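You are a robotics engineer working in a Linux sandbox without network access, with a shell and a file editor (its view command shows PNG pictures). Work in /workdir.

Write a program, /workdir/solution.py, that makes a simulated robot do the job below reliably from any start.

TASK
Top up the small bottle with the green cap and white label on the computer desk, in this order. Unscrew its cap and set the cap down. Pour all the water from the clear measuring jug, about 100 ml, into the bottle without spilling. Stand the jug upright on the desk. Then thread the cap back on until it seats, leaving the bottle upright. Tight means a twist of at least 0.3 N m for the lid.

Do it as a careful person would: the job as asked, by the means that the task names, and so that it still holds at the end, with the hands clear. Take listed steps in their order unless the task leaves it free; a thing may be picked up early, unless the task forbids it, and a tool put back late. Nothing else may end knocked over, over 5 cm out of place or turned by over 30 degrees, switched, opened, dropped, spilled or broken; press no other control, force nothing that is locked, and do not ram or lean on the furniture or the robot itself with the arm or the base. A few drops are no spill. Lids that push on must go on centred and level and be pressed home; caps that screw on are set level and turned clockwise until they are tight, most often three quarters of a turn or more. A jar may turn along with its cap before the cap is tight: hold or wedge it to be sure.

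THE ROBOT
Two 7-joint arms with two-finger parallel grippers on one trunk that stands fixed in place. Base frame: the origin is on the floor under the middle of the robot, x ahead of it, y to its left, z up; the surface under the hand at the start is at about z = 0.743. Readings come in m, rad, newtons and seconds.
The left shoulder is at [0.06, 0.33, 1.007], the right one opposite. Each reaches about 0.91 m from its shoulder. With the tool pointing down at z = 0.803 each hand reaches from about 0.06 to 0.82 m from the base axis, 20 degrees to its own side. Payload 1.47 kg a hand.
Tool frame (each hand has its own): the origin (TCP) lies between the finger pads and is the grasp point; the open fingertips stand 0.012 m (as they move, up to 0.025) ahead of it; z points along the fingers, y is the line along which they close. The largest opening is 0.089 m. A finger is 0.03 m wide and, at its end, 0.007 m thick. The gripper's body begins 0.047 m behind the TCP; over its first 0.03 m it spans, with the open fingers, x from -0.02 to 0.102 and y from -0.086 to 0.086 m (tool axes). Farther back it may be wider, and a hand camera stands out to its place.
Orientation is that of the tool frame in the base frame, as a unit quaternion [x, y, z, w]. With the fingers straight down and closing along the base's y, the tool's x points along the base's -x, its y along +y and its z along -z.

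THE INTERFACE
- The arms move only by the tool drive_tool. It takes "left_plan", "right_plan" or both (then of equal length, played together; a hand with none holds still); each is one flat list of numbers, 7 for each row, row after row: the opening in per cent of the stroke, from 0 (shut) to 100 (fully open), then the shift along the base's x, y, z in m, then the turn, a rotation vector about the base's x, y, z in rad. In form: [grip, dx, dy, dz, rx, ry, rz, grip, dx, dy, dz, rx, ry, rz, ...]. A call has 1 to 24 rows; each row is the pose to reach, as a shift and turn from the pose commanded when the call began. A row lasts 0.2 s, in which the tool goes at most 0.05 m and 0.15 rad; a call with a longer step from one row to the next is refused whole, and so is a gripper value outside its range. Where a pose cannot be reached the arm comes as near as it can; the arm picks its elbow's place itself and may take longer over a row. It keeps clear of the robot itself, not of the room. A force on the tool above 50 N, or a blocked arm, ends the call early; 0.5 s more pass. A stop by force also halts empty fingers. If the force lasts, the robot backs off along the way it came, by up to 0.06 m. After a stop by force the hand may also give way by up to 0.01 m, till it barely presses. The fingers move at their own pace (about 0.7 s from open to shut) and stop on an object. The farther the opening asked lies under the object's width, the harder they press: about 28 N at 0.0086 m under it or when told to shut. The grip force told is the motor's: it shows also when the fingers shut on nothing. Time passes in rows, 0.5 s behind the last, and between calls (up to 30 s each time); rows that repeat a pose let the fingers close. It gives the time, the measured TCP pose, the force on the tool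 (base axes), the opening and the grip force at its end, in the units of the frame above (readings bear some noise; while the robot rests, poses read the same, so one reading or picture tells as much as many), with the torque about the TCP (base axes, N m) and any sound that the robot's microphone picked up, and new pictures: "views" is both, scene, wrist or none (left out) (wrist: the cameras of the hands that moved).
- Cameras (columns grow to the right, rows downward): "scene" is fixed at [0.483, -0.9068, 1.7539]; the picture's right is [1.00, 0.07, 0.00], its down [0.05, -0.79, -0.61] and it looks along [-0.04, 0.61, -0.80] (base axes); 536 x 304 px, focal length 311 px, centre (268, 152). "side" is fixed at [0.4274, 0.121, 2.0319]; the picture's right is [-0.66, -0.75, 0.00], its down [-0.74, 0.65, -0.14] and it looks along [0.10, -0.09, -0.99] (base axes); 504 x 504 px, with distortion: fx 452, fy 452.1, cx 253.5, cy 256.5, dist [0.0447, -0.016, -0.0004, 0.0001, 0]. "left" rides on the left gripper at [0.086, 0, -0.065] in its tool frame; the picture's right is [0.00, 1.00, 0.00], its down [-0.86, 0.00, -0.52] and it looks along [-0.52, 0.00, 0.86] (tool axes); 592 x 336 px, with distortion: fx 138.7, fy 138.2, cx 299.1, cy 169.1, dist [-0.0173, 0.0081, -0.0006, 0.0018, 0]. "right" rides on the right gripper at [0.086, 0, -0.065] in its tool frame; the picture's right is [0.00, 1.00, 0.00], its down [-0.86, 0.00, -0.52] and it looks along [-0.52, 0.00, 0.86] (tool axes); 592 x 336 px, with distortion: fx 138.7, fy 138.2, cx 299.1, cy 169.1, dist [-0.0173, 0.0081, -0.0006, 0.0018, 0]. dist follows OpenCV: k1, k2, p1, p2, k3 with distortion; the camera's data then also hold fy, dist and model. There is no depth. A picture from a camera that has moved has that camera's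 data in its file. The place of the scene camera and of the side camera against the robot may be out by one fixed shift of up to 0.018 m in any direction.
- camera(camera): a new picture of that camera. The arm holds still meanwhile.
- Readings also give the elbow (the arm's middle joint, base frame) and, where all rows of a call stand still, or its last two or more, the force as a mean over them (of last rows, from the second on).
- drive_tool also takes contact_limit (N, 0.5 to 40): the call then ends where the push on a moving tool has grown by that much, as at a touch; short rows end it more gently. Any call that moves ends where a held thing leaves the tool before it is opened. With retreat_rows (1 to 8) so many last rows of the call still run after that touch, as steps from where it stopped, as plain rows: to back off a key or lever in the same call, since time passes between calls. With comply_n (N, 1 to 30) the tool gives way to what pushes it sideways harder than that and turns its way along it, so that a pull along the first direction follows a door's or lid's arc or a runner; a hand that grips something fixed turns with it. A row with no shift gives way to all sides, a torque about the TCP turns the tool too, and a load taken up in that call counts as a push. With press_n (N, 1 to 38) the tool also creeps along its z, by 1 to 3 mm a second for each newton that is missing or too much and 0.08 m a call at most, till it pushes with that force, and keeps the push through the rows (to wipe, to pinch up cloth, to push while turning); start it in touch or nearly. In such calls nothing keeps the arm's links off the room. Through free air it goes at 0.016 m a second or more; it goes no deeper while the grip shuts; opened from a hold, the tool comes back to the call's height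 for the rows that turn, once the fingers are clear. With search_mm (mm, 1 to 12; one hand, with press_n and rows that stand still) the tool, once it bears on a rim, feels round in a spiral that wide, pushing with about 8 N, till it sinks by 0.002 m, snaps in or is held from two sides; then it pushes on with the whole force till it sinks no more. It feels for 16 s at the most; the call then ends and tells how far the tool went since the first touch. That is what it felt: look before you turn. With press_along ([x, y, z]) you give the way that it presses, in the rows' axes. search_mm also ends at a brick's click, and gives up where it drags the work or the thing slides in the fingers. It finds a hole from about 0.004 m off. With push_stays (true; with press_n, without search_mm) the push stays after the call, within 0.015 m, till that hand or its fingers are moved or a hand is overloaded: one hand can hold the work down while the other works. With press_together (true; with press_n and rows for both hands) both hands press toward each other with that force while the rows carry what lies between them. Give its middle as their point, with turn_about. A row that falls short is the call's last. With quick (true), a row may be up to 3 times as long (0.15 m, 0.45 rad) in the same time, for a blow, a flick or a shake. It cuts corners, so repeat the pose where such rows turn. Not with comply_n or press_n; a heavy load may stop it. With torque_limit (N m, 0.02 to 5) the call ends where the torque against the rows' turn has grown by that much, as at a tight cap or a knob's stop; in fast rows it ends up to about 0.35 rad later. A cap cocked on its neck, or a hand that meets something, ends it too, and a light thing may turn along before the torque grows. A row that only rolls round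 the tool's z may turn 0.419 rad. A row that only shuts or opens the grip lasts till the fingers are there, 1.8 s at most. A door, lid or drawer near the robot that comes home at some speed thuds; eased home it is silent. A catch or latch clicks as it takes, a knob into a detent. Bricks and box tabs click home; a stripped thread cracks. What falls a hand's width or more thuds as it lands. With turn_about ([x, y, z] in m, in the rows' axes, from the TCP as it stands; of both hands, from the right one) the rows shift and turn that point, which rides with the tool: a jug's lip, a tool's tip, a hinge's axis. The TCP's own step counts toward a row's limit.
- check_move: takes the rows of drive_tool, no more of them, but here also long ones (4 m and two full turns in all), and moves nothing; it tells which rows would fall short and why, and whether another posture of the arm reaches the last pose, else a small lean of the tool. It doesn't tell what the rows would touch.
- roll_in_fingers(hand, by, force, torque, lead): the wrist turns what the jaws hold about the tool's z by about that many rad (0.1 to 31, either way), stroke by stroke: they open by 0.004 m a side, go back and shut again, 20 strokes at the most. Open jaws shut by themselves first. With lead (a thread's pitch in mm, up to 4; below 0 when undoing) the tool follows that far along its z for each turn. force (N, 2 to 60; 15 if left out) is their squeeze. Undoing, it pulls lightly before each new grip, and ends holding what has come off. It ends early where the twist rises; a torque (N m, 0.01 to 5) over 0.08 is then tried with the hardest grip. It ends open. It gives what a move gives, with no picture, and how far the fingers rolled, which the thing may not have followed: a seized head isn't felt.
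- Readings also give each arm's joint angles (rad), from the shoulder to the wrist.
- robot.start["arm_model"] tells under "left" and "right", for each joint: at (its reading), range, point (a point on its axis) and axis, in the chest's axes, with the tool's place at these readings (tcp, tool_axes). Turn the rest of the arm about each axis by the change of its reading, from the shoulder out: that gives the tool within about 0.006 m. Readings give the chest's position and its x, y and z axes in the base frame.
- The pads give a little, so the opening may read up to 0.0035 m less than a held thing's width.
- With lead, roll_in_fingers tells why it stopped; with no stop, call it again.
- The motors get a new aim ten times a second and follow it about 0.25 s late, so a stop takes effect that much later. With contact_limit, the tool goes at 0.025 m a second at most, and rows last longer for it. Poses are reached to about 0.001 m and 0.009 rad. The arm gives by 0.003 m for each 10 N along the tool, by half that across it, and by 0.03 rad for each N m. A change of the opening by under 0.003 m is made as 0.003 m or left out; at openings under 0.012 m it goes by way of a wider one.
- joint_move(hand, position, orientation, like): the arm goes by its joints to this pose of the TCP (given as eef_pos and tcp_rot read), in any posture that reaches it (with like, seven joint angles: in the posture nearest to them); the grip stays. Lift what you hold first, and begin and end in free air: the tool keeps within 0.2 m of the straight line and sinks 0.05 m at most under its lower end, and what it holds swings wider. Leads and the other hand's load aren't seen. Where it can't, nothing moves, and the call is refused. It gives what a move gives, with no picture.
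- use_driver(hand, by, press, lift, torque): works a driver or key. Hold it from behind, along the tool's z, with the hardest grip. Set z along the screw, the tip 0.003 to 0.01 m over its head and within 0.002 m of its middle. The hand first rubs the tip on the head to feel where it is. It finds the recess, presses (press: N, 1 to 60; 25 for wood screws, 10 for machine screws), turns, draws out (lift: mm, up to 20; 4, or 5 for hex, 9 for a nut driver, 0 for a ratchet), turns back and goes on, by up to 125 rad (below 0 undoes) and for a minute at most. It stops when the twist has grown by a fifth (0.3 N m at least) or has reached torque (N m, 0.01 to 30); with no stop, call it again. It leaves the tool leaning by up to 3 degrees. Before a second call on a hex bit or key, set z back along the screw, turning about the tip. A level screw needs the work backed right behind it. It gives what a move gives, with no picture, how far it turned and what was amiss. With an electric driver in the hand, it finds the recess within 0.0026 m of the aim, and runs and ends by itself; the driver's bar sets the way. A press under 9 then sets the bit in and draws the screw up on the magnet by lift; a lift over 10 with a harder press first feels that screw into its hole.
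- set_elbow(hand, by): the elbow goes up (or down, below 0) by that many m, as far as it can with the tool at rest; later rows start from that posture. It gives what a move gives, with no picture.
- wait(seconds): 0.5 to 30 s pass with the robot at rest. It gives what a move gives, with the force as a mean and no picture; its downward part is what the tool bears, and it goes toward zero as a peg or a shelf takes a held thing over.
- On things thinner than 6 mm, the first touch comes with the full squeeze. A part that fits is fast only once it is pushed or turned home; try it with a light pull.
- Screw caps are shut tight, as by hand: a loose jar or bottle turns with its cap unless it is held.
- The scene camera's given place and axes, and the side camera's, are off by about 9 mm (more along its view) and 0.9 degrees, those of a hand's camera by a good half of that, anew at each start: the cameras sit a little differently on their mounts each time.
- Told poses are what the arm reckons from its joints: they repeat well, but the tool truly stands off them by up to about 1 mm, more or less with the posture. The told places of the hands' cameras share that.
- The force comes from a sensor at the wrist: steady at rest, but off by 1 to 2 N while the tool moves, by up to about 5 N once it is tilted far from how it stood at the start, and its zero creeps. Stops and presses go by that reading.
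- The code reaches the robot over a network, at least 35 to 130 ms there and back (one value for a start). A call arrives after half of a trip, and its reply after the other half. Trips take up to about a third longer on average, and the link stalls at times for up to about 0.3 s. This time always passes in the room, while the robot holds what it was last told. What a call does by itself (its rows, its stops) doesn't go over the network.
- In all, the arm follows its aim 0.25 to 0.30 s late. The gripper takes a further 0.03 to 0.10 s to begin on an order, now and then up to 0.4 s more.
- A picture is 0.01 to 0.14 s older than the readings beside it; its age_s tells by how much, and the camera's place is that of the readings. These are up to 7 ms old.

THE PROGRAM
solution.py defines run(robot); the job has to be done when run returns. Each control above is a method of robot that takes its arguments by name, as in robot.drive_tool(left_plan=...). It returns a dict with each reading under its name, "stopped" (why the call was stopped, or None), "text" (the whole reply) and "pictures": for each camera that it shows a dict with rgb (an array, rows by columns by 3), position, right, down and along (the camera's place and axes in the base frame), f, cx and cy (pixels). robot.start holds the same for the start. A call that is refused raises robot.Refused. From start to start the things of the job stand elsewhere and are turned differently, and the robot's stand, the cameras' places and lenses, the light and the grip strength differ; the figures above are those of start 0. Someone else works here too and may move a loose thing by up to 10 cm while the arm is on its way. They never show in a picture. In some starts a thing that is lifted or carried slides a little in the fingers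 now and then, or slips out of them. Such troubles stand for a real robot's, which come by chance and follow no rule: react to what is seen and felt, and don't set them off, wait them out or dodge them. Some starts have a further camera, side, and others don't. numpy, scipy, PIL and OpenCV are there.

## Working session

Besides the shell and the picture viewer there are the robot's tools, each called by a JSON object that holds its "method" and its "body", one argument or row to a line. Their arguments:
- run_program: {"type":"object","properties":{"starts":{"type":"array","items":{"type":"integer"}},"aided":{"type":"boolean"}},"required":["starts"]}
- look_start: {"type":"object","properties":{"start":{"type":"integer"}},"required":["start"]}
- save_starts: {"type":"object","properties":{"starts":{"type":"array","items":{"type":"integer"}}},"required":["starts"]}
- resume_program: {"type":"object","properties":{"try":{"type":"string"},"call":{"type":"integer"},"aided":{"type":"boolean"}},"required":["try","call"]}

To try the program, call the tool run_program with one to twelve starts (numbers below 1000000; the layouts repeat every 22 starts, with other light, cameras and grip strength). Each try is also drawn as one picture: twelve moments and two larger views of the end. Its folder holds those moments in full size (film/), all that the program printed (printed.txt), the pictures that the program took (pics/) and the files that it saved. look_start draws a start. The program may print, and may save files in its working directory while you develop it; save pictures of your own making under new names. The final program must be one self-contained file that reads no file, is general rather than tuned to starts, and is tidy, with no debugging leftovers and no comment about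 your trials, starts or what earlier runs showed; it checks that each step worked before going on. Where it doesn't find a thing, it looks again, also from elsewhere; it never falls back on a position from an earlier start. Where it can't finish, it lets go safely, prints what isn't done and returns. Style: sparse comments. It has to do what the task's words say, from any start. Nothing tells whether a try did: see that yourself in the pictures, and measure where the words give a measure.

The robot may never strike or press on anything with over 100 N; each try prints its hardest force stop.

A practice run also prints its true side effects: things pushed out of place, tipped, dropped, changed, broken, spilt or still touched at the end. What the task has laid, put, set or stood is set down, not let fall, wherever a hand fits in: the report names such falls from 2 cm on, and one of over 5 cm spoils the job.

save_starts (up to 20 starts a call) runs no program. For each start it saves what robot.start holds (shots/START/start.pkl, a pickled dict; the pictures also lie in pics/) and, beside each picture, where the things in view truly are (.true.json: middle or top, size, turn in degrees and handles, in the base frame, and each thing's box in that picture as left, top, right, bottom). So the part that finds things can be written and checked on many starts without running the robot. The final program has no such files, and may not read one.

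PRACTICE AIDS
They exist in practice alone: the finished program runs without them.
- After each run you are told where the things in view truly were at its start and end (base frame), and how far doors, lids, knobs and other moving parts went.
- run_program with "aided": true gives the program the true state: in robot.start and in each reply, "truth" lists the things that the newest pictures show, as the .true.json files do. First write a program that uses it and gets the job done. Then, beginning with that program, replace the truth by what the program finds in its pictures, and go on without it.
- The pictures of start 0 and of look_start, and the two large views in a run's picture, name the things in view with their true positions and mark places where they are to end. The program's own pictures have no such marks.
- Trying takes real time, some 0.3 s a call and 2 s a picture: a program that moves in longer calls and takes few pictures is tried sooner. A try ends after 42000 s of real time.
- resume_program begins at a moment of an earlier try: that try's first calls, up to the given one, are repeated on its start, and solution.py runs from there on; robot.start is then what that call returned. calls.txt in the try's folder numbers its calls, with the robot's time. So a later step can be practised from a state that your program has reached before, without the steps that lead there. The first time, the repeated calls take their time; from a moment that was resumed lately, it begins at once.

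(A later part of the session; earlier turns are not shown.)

View /workdir/dev/v44.png

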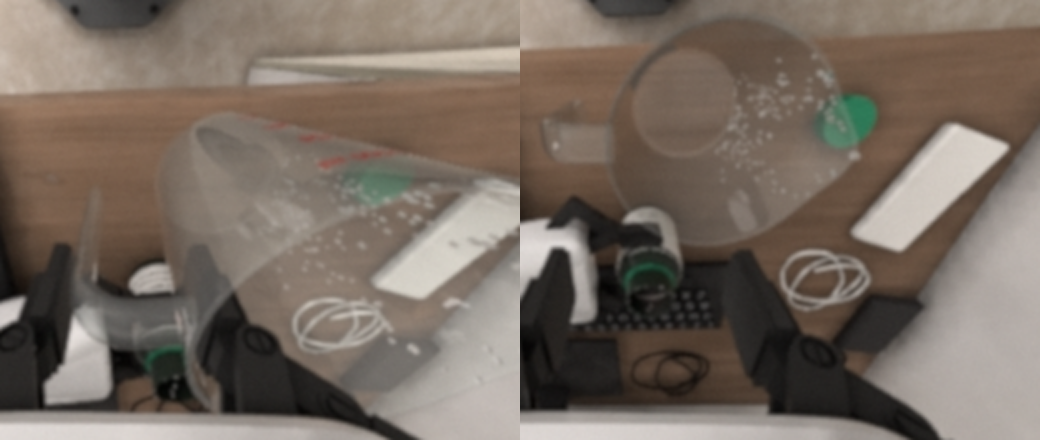

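{"method": "run_program", "body": {
  "starts": [110,111,112,113,114,115,116,117,118,119,120]
}}

```text
start 110: the program ran to its end; ended at 243 s after 146 calls; force stops 0; side effects: none; picture: runs/036_start110/film.png
truly, at the start (base frame, m): vitamin bottle middle [0.419, -0.005, 0.804], turned -114.0 degrees; measuring jug middle [0.485, 0.133, 0.815], turned 12.0 degrees; desk top top [0.67, -0.14, 0.743], turned 0.0 degrees; lid middle [0.419, -0.005, 0.859], turned -114.0 degrees; power bank middle [0.52, 0.28, 0.75], turned 70.0 degrees
truly, at the end (base frame, m): vitamin bottle middle [0.419, -0.005, 0.804], turned -114.0 degrees; measuring jug middle [0.486, 0.133, 0.815], turned 12.0 degrees; desk top top [0.67, -0.14, 0.743], turned 0.0 degrees; lid middle [0.419, -0.005, 0.859], turned -25.0 degrees; laptop lid middle [0.485, -0.345, 0.761], turned to -0.0 degrees (shut 0.0, open 112.0); laptop middle [0.488, -0.345, 0.749], turned -91.0 degrees; computer number pad 0 key middle [0.662, -0.212, 0.76], slid to -0.0 (shut 0.0, open 0.003); computer space key middle [0.635, -0.026, 0.76], slid to -0.0 (shut 0.0, open 0.003); computer m key middle [0.66, -0.073, 0.76], slid to -0.0 (shut 0.0, open 0.003); computer n key middle [0.659, -0.053, 0.76], slid to -0.0 (shut 0.0, open 0.003); computer enter key middle [0.682, -0.145, 0.76], slid to -0.0 (shut 0.0, open 0.003); computer l key middle [0.681, -0.107, 0.76], slid to -0.0 (shut 0.0, open 0.003); computer keyboard middle [0.678, -0.1, 0.75], turned -89.0 degrees; computer b key middle [0.659, -0.033, 0.76], slid to -0.0 (shut 0.0, open 0.003); computer k key middle [0.681, -0.087, 0.76], slid to -0.0 (shut 0.0, open 0.003); computer number pad 1 key middle [0.683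, -0.212, 0.76], slid to -0.0 (shut 0.0, open 0.003)
truly, parts that move: laptop lid turns from 0 (shut) to 112 (open) degrees: -0 at the start, -0 to -0 on the way, -0 at the end; computer number pad 0 key slides from 0 (shut) to 3 (open) mm: -0 at the start, -0 to -0 on the way, -0 at the end; computer m key slides from 0 (shut) to 3 (open) mm: -0 at the start, -0 to -0 on the way, -0 at the end; computer number pad 1 key slides from 0 (shut) to 3 (open) mm: -0 at the start, -0 to -0 on the way, -0 at the end; computer enter key slides from 0 (shut) to 3 (open) mm: -0 at the start, -0 to -0 on the way, -0 at the end; computer space key slides from 0 (shut) to 3 (open) mm: -0 at the start, -0 to -0 on the way, -0 at the end; computer number pad 2 key slides from 0 (shut) to 3 (open) mm: -0 at the start, -0 to -0 on the way, -0 at the end; computer l key slides from 0 (shut) to 3 (open) mm: -0 at the start, -0 to -0 on the way, -0 at the end

start 111: the program ran to its end; ended at 252 s after 145 calls; force stops 0; side effects: none; picture: runs/036_start111/film.png
truly, at the start (base frame, m): vitamin bottle middle [0.569, -0.161, 0.804], turned -40.0 degrees; measuring jug middle [0.479, 0.047, 0.815], turned 98.0 degrees; desk top top [0.72, -0.19, 0.743], turned 0.0 degrees; lid middle [0.569, -0.161, 0.859], turned -40.0 degrees; laptop lid middle [0.535, -0.395, 0.761], turned to -0.0 degrees (shut 0.0, open 112.0); laptop middle [0.538, -0.395, 0.749], turned -91.0 degrees
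truly, at the end (base frame, m): vitamin bottle middle [0.547, -0.14, 0.804], turned -41.0 degrees; measuring jug middle [0.48, 0.047, 0.815], turned 97.0 degrees; desk top top [0.72, -0.19, 0.743], turned 0.0 degrees; lid middle [0.547, -0.14, 0.859], turned 44.0 degrees; laptop lid middle [0.535, -0.395, 0.761], turned to -0.0 degrees (shut 0.0, open 112.0); laptop middle [0.538, -0.395, 0.749], turned -91.0 degrees; computer number pad 0 key middle [0.712, -0.262, 0.76], slid to -0.0 (shut 0.0, open 0.003); display cable plug middle [0.664, -0.417, 0.75], turned -91.0 degrees; computer number pad 2 key middle [0.733, -0.283, 0.76], slid to -0.0 (shut 0.0, open 0.003); computer number pad 3 key middle [0.734, -0.304, 0.76], slid to -0.0 (shut 0.0, open 0.003); computer number pad 1 key middle [0.733, -0.262, 0.76], slid to -0.0 (shut 0.0, open 0.003); computer enter key middle [0.732, -0.195, 0.76], slid to -0.0 (shut 0.0, open 0.003); computer number pad 5 key middle [0.754, -0.283, 0.76], slid to -0.0 (shut 0.0, open 0.003); computer number pad 6 key middle [0.755, -0.304, 0.76], slid to -0.0 (shut 0.0, open 0.003); computer number pad 4 key middle [0.754, -0.262, 0.76], slid to -0.0 (shut 0.0, open 0.003); computer l key middle [0.731, -0.157, 0.76], slid to -0.0 (shut 0.0, open 0.003)
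truly, parts that move: laptop lid turns from 0 (shut) to 112 (open) degrees: -0 at the start, -0 to -0 on the way, -0 at the end; computer number pad 0 key slides from 0 (shut) to 3 (open) mm: -0 at the start, -0 to -0 on the way, -0 at the end; computer number pad 3 key slides from 0 (shut) to 3 (open) mm: -0 at the start, -0 to -0 on the way, -0 at the end; computer number pad 2 key slides from 0 (shut) to 3 (open) mm: -0 at the start, -0 to -0 on the way, -0 at the end; computer number pad 1 key slides from 0 (shut) to 3 (open) mm: -0 at the start, -0 to -0 on the way, -0 at the end; computer number pad 6 key slides from 0 (shut) to 3 (open) mm: -0 at the start, -0 to -0 on the way, -0 at the end; computer number pad 5 key slides from 0 (shut) to 3 (open) mm: -0 at the start, -0 to -0 on the way, -0 at the end; computer number pad 4 key slides from 0 (shut) to 3 (open) mm: -0 at the start, -0 to -0 on the way, -0 at the end

start 112: the program ran to its end; ended at 255 s after 149 calls; force stops 0; side effects: none; picture: runs/036_start112/film.png
truly, at the start (base frame, m): vitamin bottle middle [0.408, -0.005, 0.804], turned -175.0 degrees; measuring jug middle [0.406, 0.13, 0.815], turned 180.0 degrees; desk top top [0.62, -0.09, 0.743], turned 0.0 degrees; lid middle [0.408, -0.005, 0.859], turned -175.0 degrees; laptop lid middle [0.435, -0.295, 0.761], turned to -0.0 degrees (shut 0.0, open 112.0); laptop middle [0.438, -0.295, 0.749], turned -91.0 degrees; monitor screen middle [0.802, -0.15, 1.054], turned to 8.0 degrees (shut -4.0, open 14.0)
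truly, at the end (base frame, m): vitamin bottle middle [0.408, -0.005, 0.804], turned -176.0 degrees; measuring jug middle [0.407, 0.131, 0.815], turned -178.0 degrees; desk top top [0.62, -0.09, 0.743], turned 0.0 degrees; lid middle [0.408, -0.005, 0.859], turned -85.0 degrees; laptop lid middle [0.435, -0.295, 0.761], turned to -0.0 degrees (shut 0.0, open 112.0); laptop middle [0.438, -0.295, 0.749], turned -91.0 degrees; computer number pad 0 key middle [0.612, -0.162, 0.76], slid to -0.0 (shut 0.0, open 0.003); computer number pad 1 key middle [0.633, -0.162, 0.76], slid to -0.0 (shut 0.0, open 0.003); computer number pad 2 key middle [0.633, -0.183, 0.76], slid to -0.0 (shut 0.0, open 0.003); display cable plug middle [0.564, -0.317, 0.75], turned -91.0 degrees; computer number pad 3 key middle [0.634, -0.204, 0.76], slid to -0.0 (shut 0.0, open 0.003); computer enter key middle [0.632, -0.095, 0.76], slid to -0.0 (shut 0.0, open 0.003); computer m key middle [0.61, -0.023, 0.76], slid to -0.0 (shut 0.0, open 0.003); computer l key middle [0.631, -0.057, 0.76], slid to -0.0 (shut 0.0, open 0.003); computer number pad 4 key middle [0.654, -0.162, 0.76], slid to -0.0 (shut 0.0, open 0.003); computer keyboard middle [0.628, -0.05, 0.75], turned -89.0 degrees
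truly, parts that move: laptop lid turns from 0 (shut) to 112 (open) degrees: -0 at the start, -0 to -0 on the way, -0 at the end; monitor screen turns from -4 (shut) to 14 (open) degrees: 8 at the start, 8 to 8 on the way, 8 at the end; computer number pad 0 key slides from 0 (shut) to 3 (open) mm: -0 at the start, -0 to -0 on the way, -0 at the end; computer number pad 2 key slides from 0 (shut) to 3 (open) mm: -0 at the start, -0 to -0 on the way, -0 at the end; computer number pad 1 key slides from 0 (shut) to 3 (open) mm: -0 at the start, -0 to -0 on the way, -0 at the end; computer number pad 3 key slides from 0 (shut) to 3 (open) mm: -0 at the start, -0 to -0 on the way, -0 at the end; computer enter key slides from 0 (shut) to 3 (open) mm: -0 at the start, -0 to -0 on the way, -0 at the end; computer number pad 5 key slides from 0 (shut) to 3 (open) mm: -0 at the start, -0 to -0 on the way, -0 at the end

start 113: the program ran to its end; ended at 263 s after 159 calls; force stops 0; side effects: none; picture: runs/036_start113/film.png
truly, at the start (base frame, m): vitamin bottle middle [0.45, -0.071, 0.804], turned 26.0 degrees; measuring jug middle [0.45, 0.113, 0.815], turned 147.0 degrees; desk top top [0.67, -0.14, 0.743], turned 0.0 degrees; lid middle [0.45, -0.071, 0.859], turned 26.0 degrees
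truly, at the end (base frame, m): vitamin bottle middle [0.451, -0.072, 0.804], turned 25.0 degrees; measuring jug middle [0.463, 0.174, 0.815], turned 143.0 degrees; desk top top [0.67, -0.14, 0.743], turned 0.0 degrees; lid middle [0.451, -0.072, 0.859], turned 121.0 degrees; laptop lid middle [0.485, -0.345, 0.761], turned to -0.0 degrees (shut 0.0, open 112.0); laptop middle [0.488, -0.345, 0.749], turned -91.0 degrees; computer number pad 0 key middle [0.662, -0.212, 0.76], slid to -0.0 (shut 0.0, open 0.003); display cable plug middle [0.614, -0.367, 0.75], turned -91.0 degrees; computer number pad 1 key middle [0.683, -0.212, 0.76], slid to -0.0 (shut 0.0, open 0.003); computer number pad 2 key middle [0.683, -0.233, 0.76], slid to -0.0 (shut 0.0, open 0.003); computer number pad 3 key middle [0.684, -0.254, 0.76], slid to -0.0 (shut 0.0, open 0.003); computer enter key middle [0.682, -0.145, 0.76], slid to -0.0 (shut 0.0, open 0.003); computer number pad 4 key middle [0.704, -0.212, 0.76], slid to -0.0 (shut 0.0, open 0.003); computer number pad 5 key middle [0.704, -0.233, 0.76], slid to -0.0 (shut 0.0, open 0.003); computer m key middle [0.66, -0.073, 0.76], slid to -0.0 (shut 0.0, open 0.003); computer number pad 6 key middle [0.705, -0.254, 0.76], slid to -0.0 (shut 0.0, open 0.003)
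truly, parts that move: laptop lid turns from 0 (shut) to 112 (open) degrees: -0 at the start, -0 to -0 on the way, -0 at the end; computer number pad 0 key slides from 0 (shut) to 3 (open) mm: -0 at the start, -0 to -0 on the way, -0 at the end; computer number pad 2 key slides from 0 (shut) to 3 (open) mm: -0 at the start, -0 to -0 on the way, -0 at the end; computer number pad 3 key slides from 0 (shut) to 3 (open) mm: -0 at the start, -0 to -0 on the way, -0 at the end; computer number pad 1 key slides from 0 (shut) to 3 (open) mm: -0 at the start, -0 to -0 on the way, -0 at the end; computer enter key slides from 0 (shut) to 3 (open) mm: -0 at the start, -0 to -0 on the way, -0 at the end; computer number pad 5 key slides from 0 (shut) to 3 (open) mm: -0 at the start, -0 to -0 on the way, -0 at the end; computer number pad 6 key slides from 0 (shut) to 3 (open) mm: -0 at the start, -0 to -0 on the way, -0 at the end

start 114: the program ran to its end; ended at 294 s after 184 calls; force stops 0; side effects: none; picture: runs/036_start114/film.png
truly, at the start (base frame, m): vitamin bottle middle [0.471, -0.034, 0.804], turned 80.0 degrees; measuring jug middle [0.493, 0.145, 0.815], turned 104.0 degrees; desk top top [0.67, -0.09, 0.743], turned 0.0 degrees; lid middle [0.471, -0.034, 0.859], turned 80.0 degrees
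truly, at the end (base frame, m): vitamin bottle middle [0.472, -0.034, 0.804], turned 78.0 degrees; measuring jug middle [0.562, 0.127, 0.815], turned 10.0 degrees; desk top top [0.67, -0.09, 0.743], turned 0.0 degrees; lid middle [0.472, -0.034, 0.859], turned -169.0 degrees; laptop lid middle [0.485, -0.295, 0.761], turned to -0.0 degrees (shut 0.0, open 112.0); laptop middle [0.488, -0.295, 0.749], turned -91.0 degrees; computer number pad 0 key middle [0.662, -0.162, 0.76], slid to -0.0 (shut 0.0, open 0.003); display cable plug middle [0.614, -0.317, 0.75], turned -91.0 degrees; computer number pad 2 key middle [0.683, -0.183, 0.76], slid to -0.0 (shut 0.0, open 0.003); computer number pad 1 key middle [0.683, -0.162, 0.76], slid to -0.0 (shut 0.0, open 0.003); computer number pad 3 key middle [0.684, -0.204, 0.76], slid to -0.0 (shut 0.0, open 0.003); computer enter key middle [0.682, -0.095, 0.76], slid to -0.0 (shut 0.0, open 0.003); computer number pad 5 key middle [0.704, -0.183, 0.76], slid to -0.0 (shut 0.0, open 0.003); computer number pad 4 key middle [0.704, -0.162, 0.76], slid to -0.0 (shut 0.0, open 0.003); computer number pad 6 key middle [0.705, -0.204, 0.76], slid to -0.0 (shut 0.0, open 0.003); computer l key middle [0.681, -0.057, 0.76], slid to -0.0 (shut 0.0, open 0.003)
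truly, parts that move: laptop lid turns from 0 (shut) to 112 (open) degrees: -0 at the start, -0 to -0 on the way, -0 at the end; computer number pad 0 key slides from 0 (shut) to 3 (open) mm: -0 at the start, -0 to -0 on the way, -0 at the end; computer number pad 3 key slides from 0 (shut) to 3 (open) mm: -0 at the start, -0 to -0 on the way, -0 at the end; computer number pad 2 key slides from 0 (shut) to 3 (open) mm: -0 at the start, -0 to -0 on the way, -0 at the end; computer number pad 1 key slides from 0 (shut) to 3 (open) mm: -0 at the start, -0 to -0 on the way, -0 at the end; computer number pad 6 key slides from 0 (shut) to 3 (open) mm: -0 at the start, -0 to -0 on the way, -0 at the end; computer number pad 5 key slides from 0 (shut) to 3 (open) mm: -0 at the start, -0 to -0 on the way, -0 at the end; computer number pad 4 key slides from 0 (shut) to 3 (open) mm: -0 at the start, -0 to -0 on the way, -0 at the end

start 115: the program ran to its end; ended at 242 s after 144 calls; force stops 0; side effects: none; picture: runs/036_start115/film.png
truly, at the start (base frame, m): vitamin bottle middle [0.488, -0.039, 0.804], turned -39.0 degrees; measuring jug middle [0.488, 0.139, 0.815], turned 74.0 degrees; desk top top [0.67, -0.09, 0.743], turned 0.0 degrees; lid middle [0.488, -0.039, 0.859], turned -39.0 degrees; laptop lid middle [0.485, -0.295, 0.761], turned to -0.0 degrees (shut 0.0, open 112.0); power bank middle [0.52, 0.33, 0.75], turned 70.0 degrees; laptop middle [0.488, -0.295, 0.749], turned -91.0 degrees
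truly, at the end (base frame, m): vitamin bottle middle [0.488, -0.039, 0.804], turned -42.0 degrees; measuring jug middle [0.488, 0.139, 0.815], turned 74.0 degrees; desk top top [0.67, -0.09, 0.743], turned 0.0 degrees; lid middle [0.488, -0.039, 0.859], turned 49.0 degrees; laptop lid middle [0.485, -0.295, 0.761], turned to -0.0 degrees (shut 0.0, open 112.0); laptop middle [0.488, -0.295, 0.749], turned -91.0 degrees; computer number pad 0 key middle [0.662, -0.162, 0.76], slid to -0.0 (shut 0.0, open 0.003); display cable plug middle [0.614, -0.317, 0.75], turned -91.0 degrees; computer number pad 2 key middle [0.683, -0.183, 0.76], slid to -0.0 (shut 0.0, open 0.003); computer number pad 3 key middle [0.684, -0.204, 0.76], slid to -0.0 (shut 0.0, open 0.003); computer number pad 1 key middle [0.683, -0.162, 0.76], slid to -0.0 (shut 0.0, open 0.003); computer enter key middle [0.682, -0.095, 0.76], slid to -0.0 (shut 0.0, open 0.003); computer number pad 5 key middle [0.704, -0.183, 0.76], slid to -0.0 (shut 0.0, open 0.003); computer number pad 6 key middle [0.705, -0.204, 0.76], slid to -0.0 (shut 0.0, open 0.003); computer number pad 4 key middle [0.704, -0.162, 0.76], slid to -0.0 (shut 0.0, open 0.003); computer l key middle [0.681, -0.057, 0.76], slid to -0.0 (shut 0.0, open 0.003)
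truly, parts that move: laptop lid turns from 0 (shut) to 112 (open) degrees: -0 at the start, -0 to -0 on the way, -0 at the end; computer number pad 0 key slides from 0 (shut) to 3 (open) mm: -0 at the start, -0 to -0 on the way, -0 at the end; computer number pad 3 key slides from 0 (shut) to 3 (open) mm: -0 at the start, -0 to -0 on the way, -0 at the end; computer number pad 2 key slides from 0 (shut) to 3 (open) mm: -0 at the start, -0 to -0 on the way, -0 at the end; computer number pad 1 key slides from 0 (shut) to 3 (open) mm: -0 at the start, -0 to -0 on the way, -0 at the end; computer number pad 6 key slides from 0 (shut) to 3 (open) mm: -0 at the start, -0 to -0 on the way, -0 at the end; computer number pad 5 key slides from 0 (shut) to 3 (open) mm: -0 at the start, -0 to -0 on the way, -0 at the end; computer number pad 4 key slides from 0 (shut) to 3 (open) mm: -0 at the start, -0 to -0 on the way, -0 at the end

start 116: the program ran to its end; ended at 247 s after 141 calls; force stops 0; side effects: none; picture: runs/036_start116/film.png
truly, at the start (base frame, m): vitamin bottle middle [0.505, -0.011, 0.804], turned 162.0 degrees; measuring jug middle [0.438, 0.156, 0.815], turned 113.0 degrees; desk top top [0.67, -0.09, 0.743], turned 0.0 degrees; lid middle [0.505, -0.011, 0.859], turned 162.0 degrees; laptop lid middle [0.485, -0.295, 0.761], turned to -0.0 degrees (shut 0.0, open 112.0); laptop middle [0.488, -0.295, 0.749], turned -91.0 degrees
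truly, at the end (base frame, m): vitamin bottle middle [0.506, -0.011, 0.804], turned 161.0 degrees; measuring jug middle [0.438, 0.157, 0.815], turned 113.0 degrees; desk top top [0.67, -0.09, 0.743], turned 0.0 degrees; lid middle [0.506, -0.011, 0.859], turned -110.0 degrees; laptop lid middle [0.485, -0.295, 0.761], turned to -0.0 degrees (shut 0.0, open 112.0); laptop middle [0.488, -0.295, 0.749], turned -91.0 degrees; computer number pad 0 key middle [0.662, -0.162, 0.76], slid to -0.0 (shut 0.0, open 0.003); computer number pad 1 key middle [0.683, -0.162, 0.76], slid to -0.0 (shut 0.0, open 0.003); computer number pad 2 key middle [0.683, -0.183, 0.76], slid to -0.0 (shut 0.0, open 0.003); computer number pad 3 key middle [0.684, -0.204, 0.76], slid to -0.0 (shut 0.0, open 0.003); computer enter key middle [0.682, -0.095, 0.76], slid to -0.0 (shut 0.0, open 0.003); display cable plug middle [0.614, -0.317, 0.75], turned -91.0 degrees; computer number pad 4 key middle [0.704, -0.162, 0.76], slid to -0.0 (shut 0.0, open 0.003); computer number pad 5 key middle [0.704, -0.183, 0.76], slid to -0.0 (shut 0.0, open 0.003); computer l key middle [0.681, -0.057, 0.76], slid to -0.0 (shut 0.0, open 0.003); computer number pad 6 key middle [0.705, -0.204, 0.76], slid to -0.0 (shut 0.0, open 0.003)
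truly, parts that move: laptop lid turns from 0 (shut) to 112 (open) degrees: -0 at the start, -0 to -0 on the way, -0 at the end; computer number pad 0 key slides from 0 (shut) to 3 (open) mm: -0 at the start, -0 to -0 on the way, -0 at the end; computer number pad 2 key slides from 0 (shut) to 3 (open) mm: -0 at the start, -0 to -0 on the way, -0 at the end; computer number pad 3 key slides from 0 (shut) to 3 (open) mm: -0 at the start, -0 to -0 on the way, -0 at the end; computer number pad 1 key slides from 0 (shut) to 3 (open) mm: -0 at the start, -0 to -0 on the way, -0 at the end; computer number pad 5 key slides from 0 (shut) to 3 (open) mm: -0 at the start, -0 to -0 on the way, -0 at the end; computer number pad 6 key slides from 0 (shut) to 3 (open) mm: -0 at the start, -0 to -0 on the way, -0 at the end; computer number pad 4 key slides from 0 (shut) to 3 (open) mm: -0 at the start, -0 to -0 on the way, -0 at the end

start 117: the program ran to its end; ended at 254 s after 144 calls; force stops 0; side effects: none; picture: runs/036_start117/film.png
truly, at the start (base frame, m): vitamin bottle middle [0.486, -0.048, 0.804], turned -92.0 degrees; measuring jug middle [0.473, 0.1, 0.815], turned -145.0 degrees; desk top top [0.67, -0.14, 0.743], turned 0.0 degrees; lid middle [0.486, -0.048, 0.859], turned -92.0 degrees; power bank middle [0.52, 0.28, 0.75], turned 70.0 degrees; laptop lid middle [0.485, -0.345, 0.761], turned to -0.0 degrees (shut 0.0, open 112.0); laptop middle [0.488, -0.345, 0.749], turned -91.0 degrees
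truly, at the end (base frame, m): vitamin bottle middle [0.486, -0.048, 0.804], turned -92.0 degrees; measuring jug middle [0.473, 0.1, 0.815], turned -145.0 degrees; desk top top [0.67, -0.14, 0.743], turned 0.0 degrees; lid middle [0.486, -0.048, 0.859], turned -7.0 degrees; laptop lid middle [0.485, -0.345, 0.761], turned to -0.0 degrees (shut 0.0, open 112.0); laptop middle [0.488, -0.345, 0.749], turned -91.0 degrees; computer number pad 0 key middle [0.662, -0.212, 0.76], slid to -0.0 (shut 0.0, open 0.003); computer number pad 1 key middle [0.683, -0.212, 0.76], slid to -0.0 (shut 0.0, open 0.003); computer number pad 2 key middle [0.683, -0.233, 0.76], slid to -0.0 (shut 0.0, open 0.003); computer enter key middle [0.682, -0.145, 0.76], slid to -0.0 (shut 0.0, open 0.003); computer number pad 3 key middle [0.684, -0.254, 0.76], slid to -0.0 (shut 0.0, open 0.003); computer m key middle [0.66, -0.073, 0.76], slid to -0.0 (shut 0.0, open 0.003); computer l key middle [0.681, -0.107, 0.76], slid to -0.0 (shut 0.0, open 0.003); display cable plug middle [0.614, -0.367, 0.75], turned -91.0 degrees; computer number pad 4 key middle [0.704, -0.212, 0.76], slid to -0.0 (shut 0.0, open 0.003); computer keyboard middle [0.678, -0.1, 0.75], turned -89.0 degrees
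truly, parts that move: laptop lid turns from 0 (shut) to 112 (open) degrees: -0 at the start, -0 to -0 on the way, -0 at the end; computer number pad 0 key slides from 0 (shut) to 3 (open) mm: -0 at the start, -0 to -0 on the way, -0 at the end; computer number pad 1 key slides from 0 (shut) to 3 (open) mm: -0 at the start, -0 to -0 on the way, -0 at the end; computer number pad 2 key slides from 0 (shut) to 3 (open) mm: -0 at the start, -0 to -0 on the way, -0 at the end; computer number pad 3 key slides from 0 (shut) to 3 (open) mm: -0 at the start, -0 to -0 on the way, -0 at the end; computer enter key slides from 0 (shut) to 3 (open) mm: -0 at the start, -0 to -0 on the way, -0 at the end; computer number pad 4 key slides from 0 (shut) to 3 (open) mm: -0 at the start, -0 to -0 on the way, -0 at the end; computer number pad 5 key slides from 0 (shut) to 3 (open) mm: -0 at the start, -0 to -0 on the way, -0 at the end

start 118: the program ran to its end; ended at 268 s after 173 calls; force stops 0; side effects: none; picture: runs/036_start118/film.png
truly, at the start (base frame, m): vitamin bottle middle [0.403, 0.017, 0.804], turned -102.0 degrees; measuring jug middle [0.453, 0.144, 0.815], turned -7.0 degrees; desk top top [0.67, -0.09, 0.743], turned 0.0 degrees; lid middle [0.403, 0.017, 0.859], turned -102.0 degrees
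truly, at the end (base frame, m): vitamin bottle middle [0.404, 0.017, 0.804], turned -104.0 degrees; measuring jug middle [0.453, 0.144, 0.815], turned -10.0 degrees; desk top top [0.67, -0.09, 0.743], turned 0.0 degrees; lid middle [0.404, 0.017, 0.859], turned -9.0 degrees; laptop lid middle [0.485, -0.295, 0.761], turned to -0.0 degrees (shut 0.0, open 112.0); laptop middle [0.488, -0.295, 0.749], turned -91.0 degrees; computer number pad 0 key middle [0.662, -0.162, 0.76], slid to -0.0 (shut 0.0, open 0.003); computer m key middle [0.66, -0.023, 0.76], slid to -0.0 (shut 0.0, open 0.003); computer space key middle [0.635, 0.024, 0.76], slid to -0.0 (shut 0.0, open 0.003); computer enter key middle [0.682, -0.095, 0.76], slid to -0.0 (shut 0.0, open 0.003); computer number pad 1 key middle [0.683, -0.162, 0.76], slid to -0.0 (shut 0.0, open 0.003); display cable plug middle [0.614, -0.317, 0.75], turned -91.0 degrees; computer number pad 2 key middle [0.683, -0.183, 0.76], slid to -0.0 (shut 0.0, open 0.003); computer n key middle [0.659, -0.003, 0.76], slid to -0.0 (shut 0.0, open 0.003); computer l key middle [0.681, -0.057, 0.76], slid to -0.0 (shut 0.0, open 0.003); computer number pad 3 key middle [0.684, -0.204, 0.76], slid to -0.0 (shut 0.0, open 0.003)
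truly, parts that move: laptop lid turns from 0 (shut) to 112 (open) degrees: -0 at the start, -0 to -0 on the way, -0 at the end; computer number pad 0 key slides from 0 (shut) to 3 (open) mm: -0 at the start, -0 to -0 on the way, -0 at the end; computer number pad 1 key slides from 0 (shut) to 3 (open) mm: -0 at the start, -0 to -0 on the way, -0 at the end; computer number pad 2 key slides from 0 (shut) to 3 (open) mm: -0 at the start, -0 to -0 on the way, -0 at the end; computer number pad 3 key slides from 0 (shut) to 3 (open) mm: -0 at the start, -0 to -0 on the way, -0 at the end; computer enter key slides from 0 (shut) to 3 (open) mm: -0 at the start, -0 to -0 on the way, -0 at the end; computer m key slides from 0 (shut) to 3 (open) mm: -0 at the start, -0 to -0 on the way, -0 at the end; computer space key slides from 0 (shut) to 3 (open) mm: -0 at the start, -0 to -0 on the way, -0 at the end

start 119: the program ran to its end; ended at 252 s after 145 calls; force stops 0; side effects: none; picture: runs/036_start119/film.png
truly, at the start (base frame, m): vitamin bottle middle [0.405, -0.02, 0.804], turned -13.0 degrees; measuring jug middle [0.392, 0.124, 0.815], turned 3.0 degrees; desk top top [0.62, -0.09, 0.743], turned 0.0 degrees; lid middle [0.405, -0.02, 0.859], turned -13.0 degrees; power bank middle [0.47, 0.33, 0.75], turned 70.0 degrees; charging cable middle [0.603, 0.269, 0.747]; computer z key middle [0.607, 0.097, 0.76], slid to -0.0 (shut 0.0, open 0.003); computer x key middle [0.608, 0.077, 0.76], slid to -0.0 (shut 0.0, open 0.003); computer a key middle [0.628, 0.103, 0.76], slid to -0.0 (shut 0.0, open 0.003); computer c key middle [0.608, 0.057, 0.76], slid to -0.0 (shut 0.0, open 0.003); computer s key middle [0.629, 0.083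, 0.76], slid to -0.0 (shut 0.0, open 0.003); computer space key middle [0.585, 0.024, 0.76], slid to -0.0 (shut 0.0, open 0.003); computer q key middle [0.649, 0.109, 0.76], slid to -0.0 (shut 0.0, open 0.003); computer v key middle [0.608, 0.037, 0.76], slid to -0.0 (shut 0.0, open 0.003); computer d key middle [0.629, 0.063, 0.76], slid to -0.0 (shut 0.0, open 0.003); computer w key middle [0.65, 0.089, 0.76], slid to -0.0 (shut 0.0, open 0.003)
truly, at the end (base frame, m): vitamin bottle middle [0.406, -0.02, 0.804], turned -15.0 degrees; measuring jug middle [0.392, 0.123, 0.815], turned 3.0 degrees; desk top top [0.62, -0.09, 0.743], turned 0.0 degrees; lid middle [0.406, -0.02, 0.859], turned 76.0 degrees; laptop lid middle [0.435, -0.295, 0.761], turned to -0.0 degrees (shut 0.0, open 112.0); laptop middle [0.438, -0.295, 0.749], turned -91.0 degrees; computer number pad 0 key middle [0.612, -0.162, 0.76], slid to -0.0 (shut 0.0, open 0.003); display cable plug middle [0.564, -0.317, 0.75], turned -91.0 degrees; computer number pad 1 key middle [0.633, -0.162, 0.76], slid to -0.0 (shut 0.0, open 0.003); computer number pad 2 key middle [0.633, -0.183, 0.76], slid to -0.0 (shut 0.0, open 0.003); computer number pad 3 key middle [0.634, -0.204, 0.76], slid to -0.0 (shut 0.0, open 0.003); computer enter key middle [0.632, -0.095, 0.76], slid to -0.0 (shut 0.0, open 0.003); computer number pad 4 key middle [0.654, -0.162, 0.76], slid to -0.0 (shut 0.0, open 0.003); computer number pad 5 key middle [0.654, -0.183, 0.76], slid to -0.0 (shut 0.0, open 0.003); computer m key middle [0.61, -0.023, 0.76], slid to -0.0 (shut 0.0, open 0.003); computer number pad 6 key middle [0.655, -0.204, 0.76], slid to -0.0 (shut 0.0, open 0.003)
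truly, parts that move: computer z key slides from 0 (shut) to 3 (open) mm: -0 at the start, -0 to -0 on the way, -0 at the end; computer x key slides from 0 (shut) to 3 (open) mm: -0 at the start, -0 to -0 on the way, -0 at the end; computer a key slides from 0 (shut) to 3 (open) mm: -0 at the start, -0 to -0 on the way, -0 at the end; computer c key slides from 0 (shut) to 3 (open) mm: -0 at the start, -0 to -0 on the way, -0 at the end; computer s key slides from 0 (shut) to 3 (open) mm: -0 at the start, -0 to -0 on the way, -0 at the end; computer space key slides from 0 (shut) to 3 (open) mm: -0 at the start, -0 to -0 on the way, -0 at the end; computer q key slides from 0 (shut) to 3 (open) mm: -0 at the start, -0 to -0 on the way, -0 at the end; computer v key slides from 0 (shut) to 3 (open) mm: -0 at the start, -0 to -0 on the way, -0 at the end

start 120: the program ran to its end; ended at 253 s after 153 calls; force stops 0; side effects: none; picture: runs/036_start120/film.png
truly, at the start (base frame, m): vitamin bottle middle [0.465, -0.054, 0.804], turned -62.0 degrees; measuring jug middle [0.461, 0.117, 0.815], turned 12.0 degrees; desk top top [0.67, -0.09, 0.743], turned 0.0 degrees; lid middle [0.465, -0.054, 0.859], turned -62.0 degrees; laptop lid middle [0.485, -0.295, 0.761], turned to -0.0 degrees (shut 0.0, open 112.0); laptop middle [0.488, -0.295, 0.749], turned -91.0 degrees
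truly, at the end (base frame, m): vitamin bottle middle [0.465, -0.054, 0.804], turned -62.0 degrees; measuring jug middle [0.463, 0.116, 0.815], turned 15.0 degrees; desk top top [0.67, -0.09, 0.743], turned 0.0 degrees; lid middle [0.465, -0.054, 0.859], turned 27.0 degrees; laptop lid middle [0.485, -0.295, 0.761], turned to -0.0 degrees (shut 0.0, open 112.0); laptop middle [0.488, -0.295, 0.749], turned -91.0 degrees; display cable plug middle [0.614, -0.317, 0.75], turned -91.0 degrees; computer number pad 0 key middle [0.662, -0.162, 0.76], slid to -0.0 (shut 0.0, open 0.003); computer number pad 3 key middle [0.684, -0.204, 0.76], slid to -0.0 (shut 0.0, open 0.003); computer number pad 2 key middle [0.683, -0.183, 0.76], slid to -0.0 (shut 0.0, open 0.003); computer number pad 1 key middle [0.683, -0.162, 0.76], slid to -0.0 (shut 0.0, open 0.003); computer number pad 6 key middle [0.705, -0.204, 0.76], slid to -0.0 (shut 0.0, open 0.003); computer number pad 5 key middle [0.704, -0.183, 0.76], slid to -0.0 (shut 0.0, open 0.003); computer enter key middle [0.682, -0.095, 0.76], slid to -0.0 (shut 0.0, open 0.003); computer number pad 4 key middle [0.704, -0.162, 0.76], slid to -0.0 (shut 0.0, open 0.003); computer number pad 9 key middle [0.726, -0.203, 0.76], slid to -0.0 (shut 0.0, open 0.003)
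truly, parts that move: laptop lid turns from 0 (shut) to 112 (open) degrees: -0 at the start, -0 to -0 on the way, -0 at the end; computer number pad 0 key slides from 0 (shut) to 3 (open) mm: -0 at the start, -0 to -0 on the way, -0 at the end; computer number pad 3 key slides from 0 (shut) to 3 (open) mm: -0 at the start, -0 to -0 on the way, -0 at the end; computer number pad 2 key slides from 0 (shut) to 3 (open) mm: -0 at the start, -0 to -0 on the way, -0 at the end; computer number pad 1 key slides from 0 (shut) to 3 (open) mm: -0 at the start, -0 to -0 on the way, -0 at the end; computer number pad 6 key slides from 0 (shut) to 3 (open) mm: -0 at the start, -0 to -0 on the way, -0 at the end; computer number pad 5 key slides from 0 (shut) to 3 (open) mm: -0 at the start, -0 to -0 on the way, -0 at the end; computer number pad 4 key slides from 0 (shut) to 3 (open) mm: -0 at the start, -0 to -0 on the way, -0 at the end
```

```bash
cd /workdir; cmp solution.py solution_v6.py && echo same; ls; cat dev/t43.py; cat dev/pics.py; ls -d */ ; ls runs 2>/dev/null | tail -30
```

```text
same
dev
final.sh
mk.sh
pics
runs
shots
solution.py
solution_v5.py
solution_v6.py
src
src_v1
src_v2
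src_v3
src_v4
src_v5
src_v6
start0
tools_crop.py
tools_list.py
view
"""in-hand jug before and after the pour: python3 t43.py RUNPREFIX -> dev/v43.png"""
import sys
from pics import *
import cv2
cols=[]
for d in sorted(glob.glob('/workdir/runs/%s_*'%sys.argv[1]),key=lambda p:int(p.split('start')[1])):
    run=os.path.basename(d); P=[pic(run,n) for n in nums(run)]
    tz=[(.86*p['along']-.52*p['down'])[2] for p in P]
    k=[i for i,z in enumerate(tz) if z>-.7 and i>12]
    a,b=P[k[0]-1],P[k[-1]+1]
    im=np.vstack([cv2.resize(p['rgb'][100:205,300:420],None,fx=2,fy=2,interpolation=cv2.INTER_CUBIC) for p in (a,b)]).astype(float)
    im=np.clip((im-np.median(im))*2+120,0,255).astype(np.uint8)
    cv2.putText(im,run[9:],(3,18),0,.6,(255,255,0),2); cols.append(im)
while len(cols)%6: cols.append(cols[0]*0)
Image.fromarray(np.vstack([np.hstack(cols[k:k+6]) for k in range(0,len(cols),6)])).save('/workdir/dev/v43.png')
import json,glob,os,sys
import numpy as np
from PIL import Image
def pic(run,n):
    f='/workdir/runs/%s/pics/%03d_left'%(run,n)
    d={k:np.array(v) if isinstance(v,list) else v for k,v in json.load(open(f+'.json')).items()}
    d['rgb']=np.array(Image.open(f+'.png').convert('RGB')); return d
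def nums(run): return sorted(int(os.path.basename(f)[:3]) for f in glob.glob('/workdir/runs/%s/pics/*_left.png'%run))
def mount(S,run):
    ps=[pic(run,n) for n in nums(run)[1:5]]
    r=[S.caps_in(S.View(p),S.CAP_TOP,S.SEALED_CAP)[0] for p in ps]
    return S.fit_mount(ps,[e for _,e in r],r[-1][0])
dev/
pics/
runs/
shots/
src/
src_v1/
src_v2/
src_v3/
src_v4/
src_v5/
src_v6/
start0/
view/
032_start90
033_start90
034_start15
034_start17
034_start18
034_start19
034_start5
034_start6
035_start100
035_start101
035_start102
035_start103
035_start104
035_start105
035_start106
035_start107
035_start108
035_start109
035_start99
036_start110
036_start111
036_start112
036_start113
036_start114
036_start115
036_start116
036_start117
036_start118
036_start119
036_start120
```

```bash
cd /workdir/dev; python3 t43.py 036; cd ..; ls runs/036_start114; for s in 113 114 118; do echo == $s; wc -l runs/036_start$s/calls.txt; cat runs/036_start$s/printed.txt; done; cut -c1-170 runs/036_start114/calls.txt | sed -n 50,150p
```

```text
calls.txt
film
film.png
pics
printed.txt
solution.py
== 113
159 runs/036_start113/calls.txt
== 114
184 runs/036_start114/calls.txt
== 118
173 runs/036_start118/calls.txt
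50 77.7 s drive_tool
51 78.9 s drive_tool
52 81.2 s drive_tool
53 86.6 s drive_tool
54 89.0 s drive_tool
55 91.5 s drive_tool
56 92.7 s drive_tool
57 95.1 s drive_tool
58 98.0 s drive_tool
59 98.3 s camera
60 99.5 s drive_tool
61 99.8 s camera
62 100.7 s drive_tool
63 101.8 s set_elbow
64 104.3 s drive_tool
65 104.6 s camera
66 105.9 s drive_tool
67 107.4 s wait
68 108.6 s drive_tool
69 110.3 s drive_tool
70 111.7 s drive_tool
71 112.8 s drive_tool
72 114.3 s wait
73 117.7 s drive_tool
74 119.0 s drive_tool
75 119.8 s drive_tool
76 120.5 s drive_tool
77 121.7 s drive_tool
78 124.2 s drive_tool
79 124.5 s camera
80 125.6 s drive_tool
81 125.9 s camera
82 127.0 s set_elbow
83 129.3 s drive_tool
84 129.6 s camera
85 130.7 s set_elbow
86 135.1 s drive_tool
87 135.9 s drive_tool
88 136.2 s camera
89 139.9 s drive_tool
90 140.2 s camera
91 143.0 s drive_tool
92 143.3 s camera
93 144.4 s drive_tool
94 144.7 s camera
95 145.6 s drive_tool
96 148.0 s drive_tool
97 148.3 s camera
98 149.6 s drive_tool
99 151.1 s wait
100 152.3 s drive_tool
101 154.0 s drive_tool
102 155.6 s drive_tool
103 156.5 s drive_tool
104 158.1 s wait
105 159.9 s drive_tool
106 160.3 s camera
107 163.3 s drive_tool
108 165.3 s set_elbow
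109 165.6 s camera
110 167.8 s drive_tool
111 168.1 s camera
112 173.7 s drive_tool
113 178.7 s drive_tool
114 180.4 s drive_tool
115 182.0 s drive_tool
116 183.3 s set_elbow
117 185.1 s drive_tool
118 186.4 s set_elbow
119 188.6 s drive_tool
120 190.4 s drive_tool
121 190.7 s camera
122 191.9 s drive_tool
123 193.5 s wait
124 195.5 s drive_tool
125 197.7 s drive_tool
126 198.8 s drive_tool
127 200.0 s drive_tool
128 201.0 s drive_tool
129 202.5 s wait
130 203.9 s drive_tool
131 205.1 s set_elbow
132 206.2 s drive_tool
133 206.5 s camera
134 207.6 s drive_tool
135 208.7 s set_elbow
136 213.0 s drive_tool
137 213.8 s drive_tool
138 214.1 s camera
139 214.9 s drive_tool
140 219.2 s drive_tool
141 220.0 s drive_tool
142 220.3 s camera
143 221.3 s drive_tool
144 225.7 s drive_tool
145 226.4 s drive_tool
146 226.7 s camera
147 232.5 s drive_tool
148 232.8 s camera
149 234.8 s drive_tool
150 236.2 s drive_tool
```

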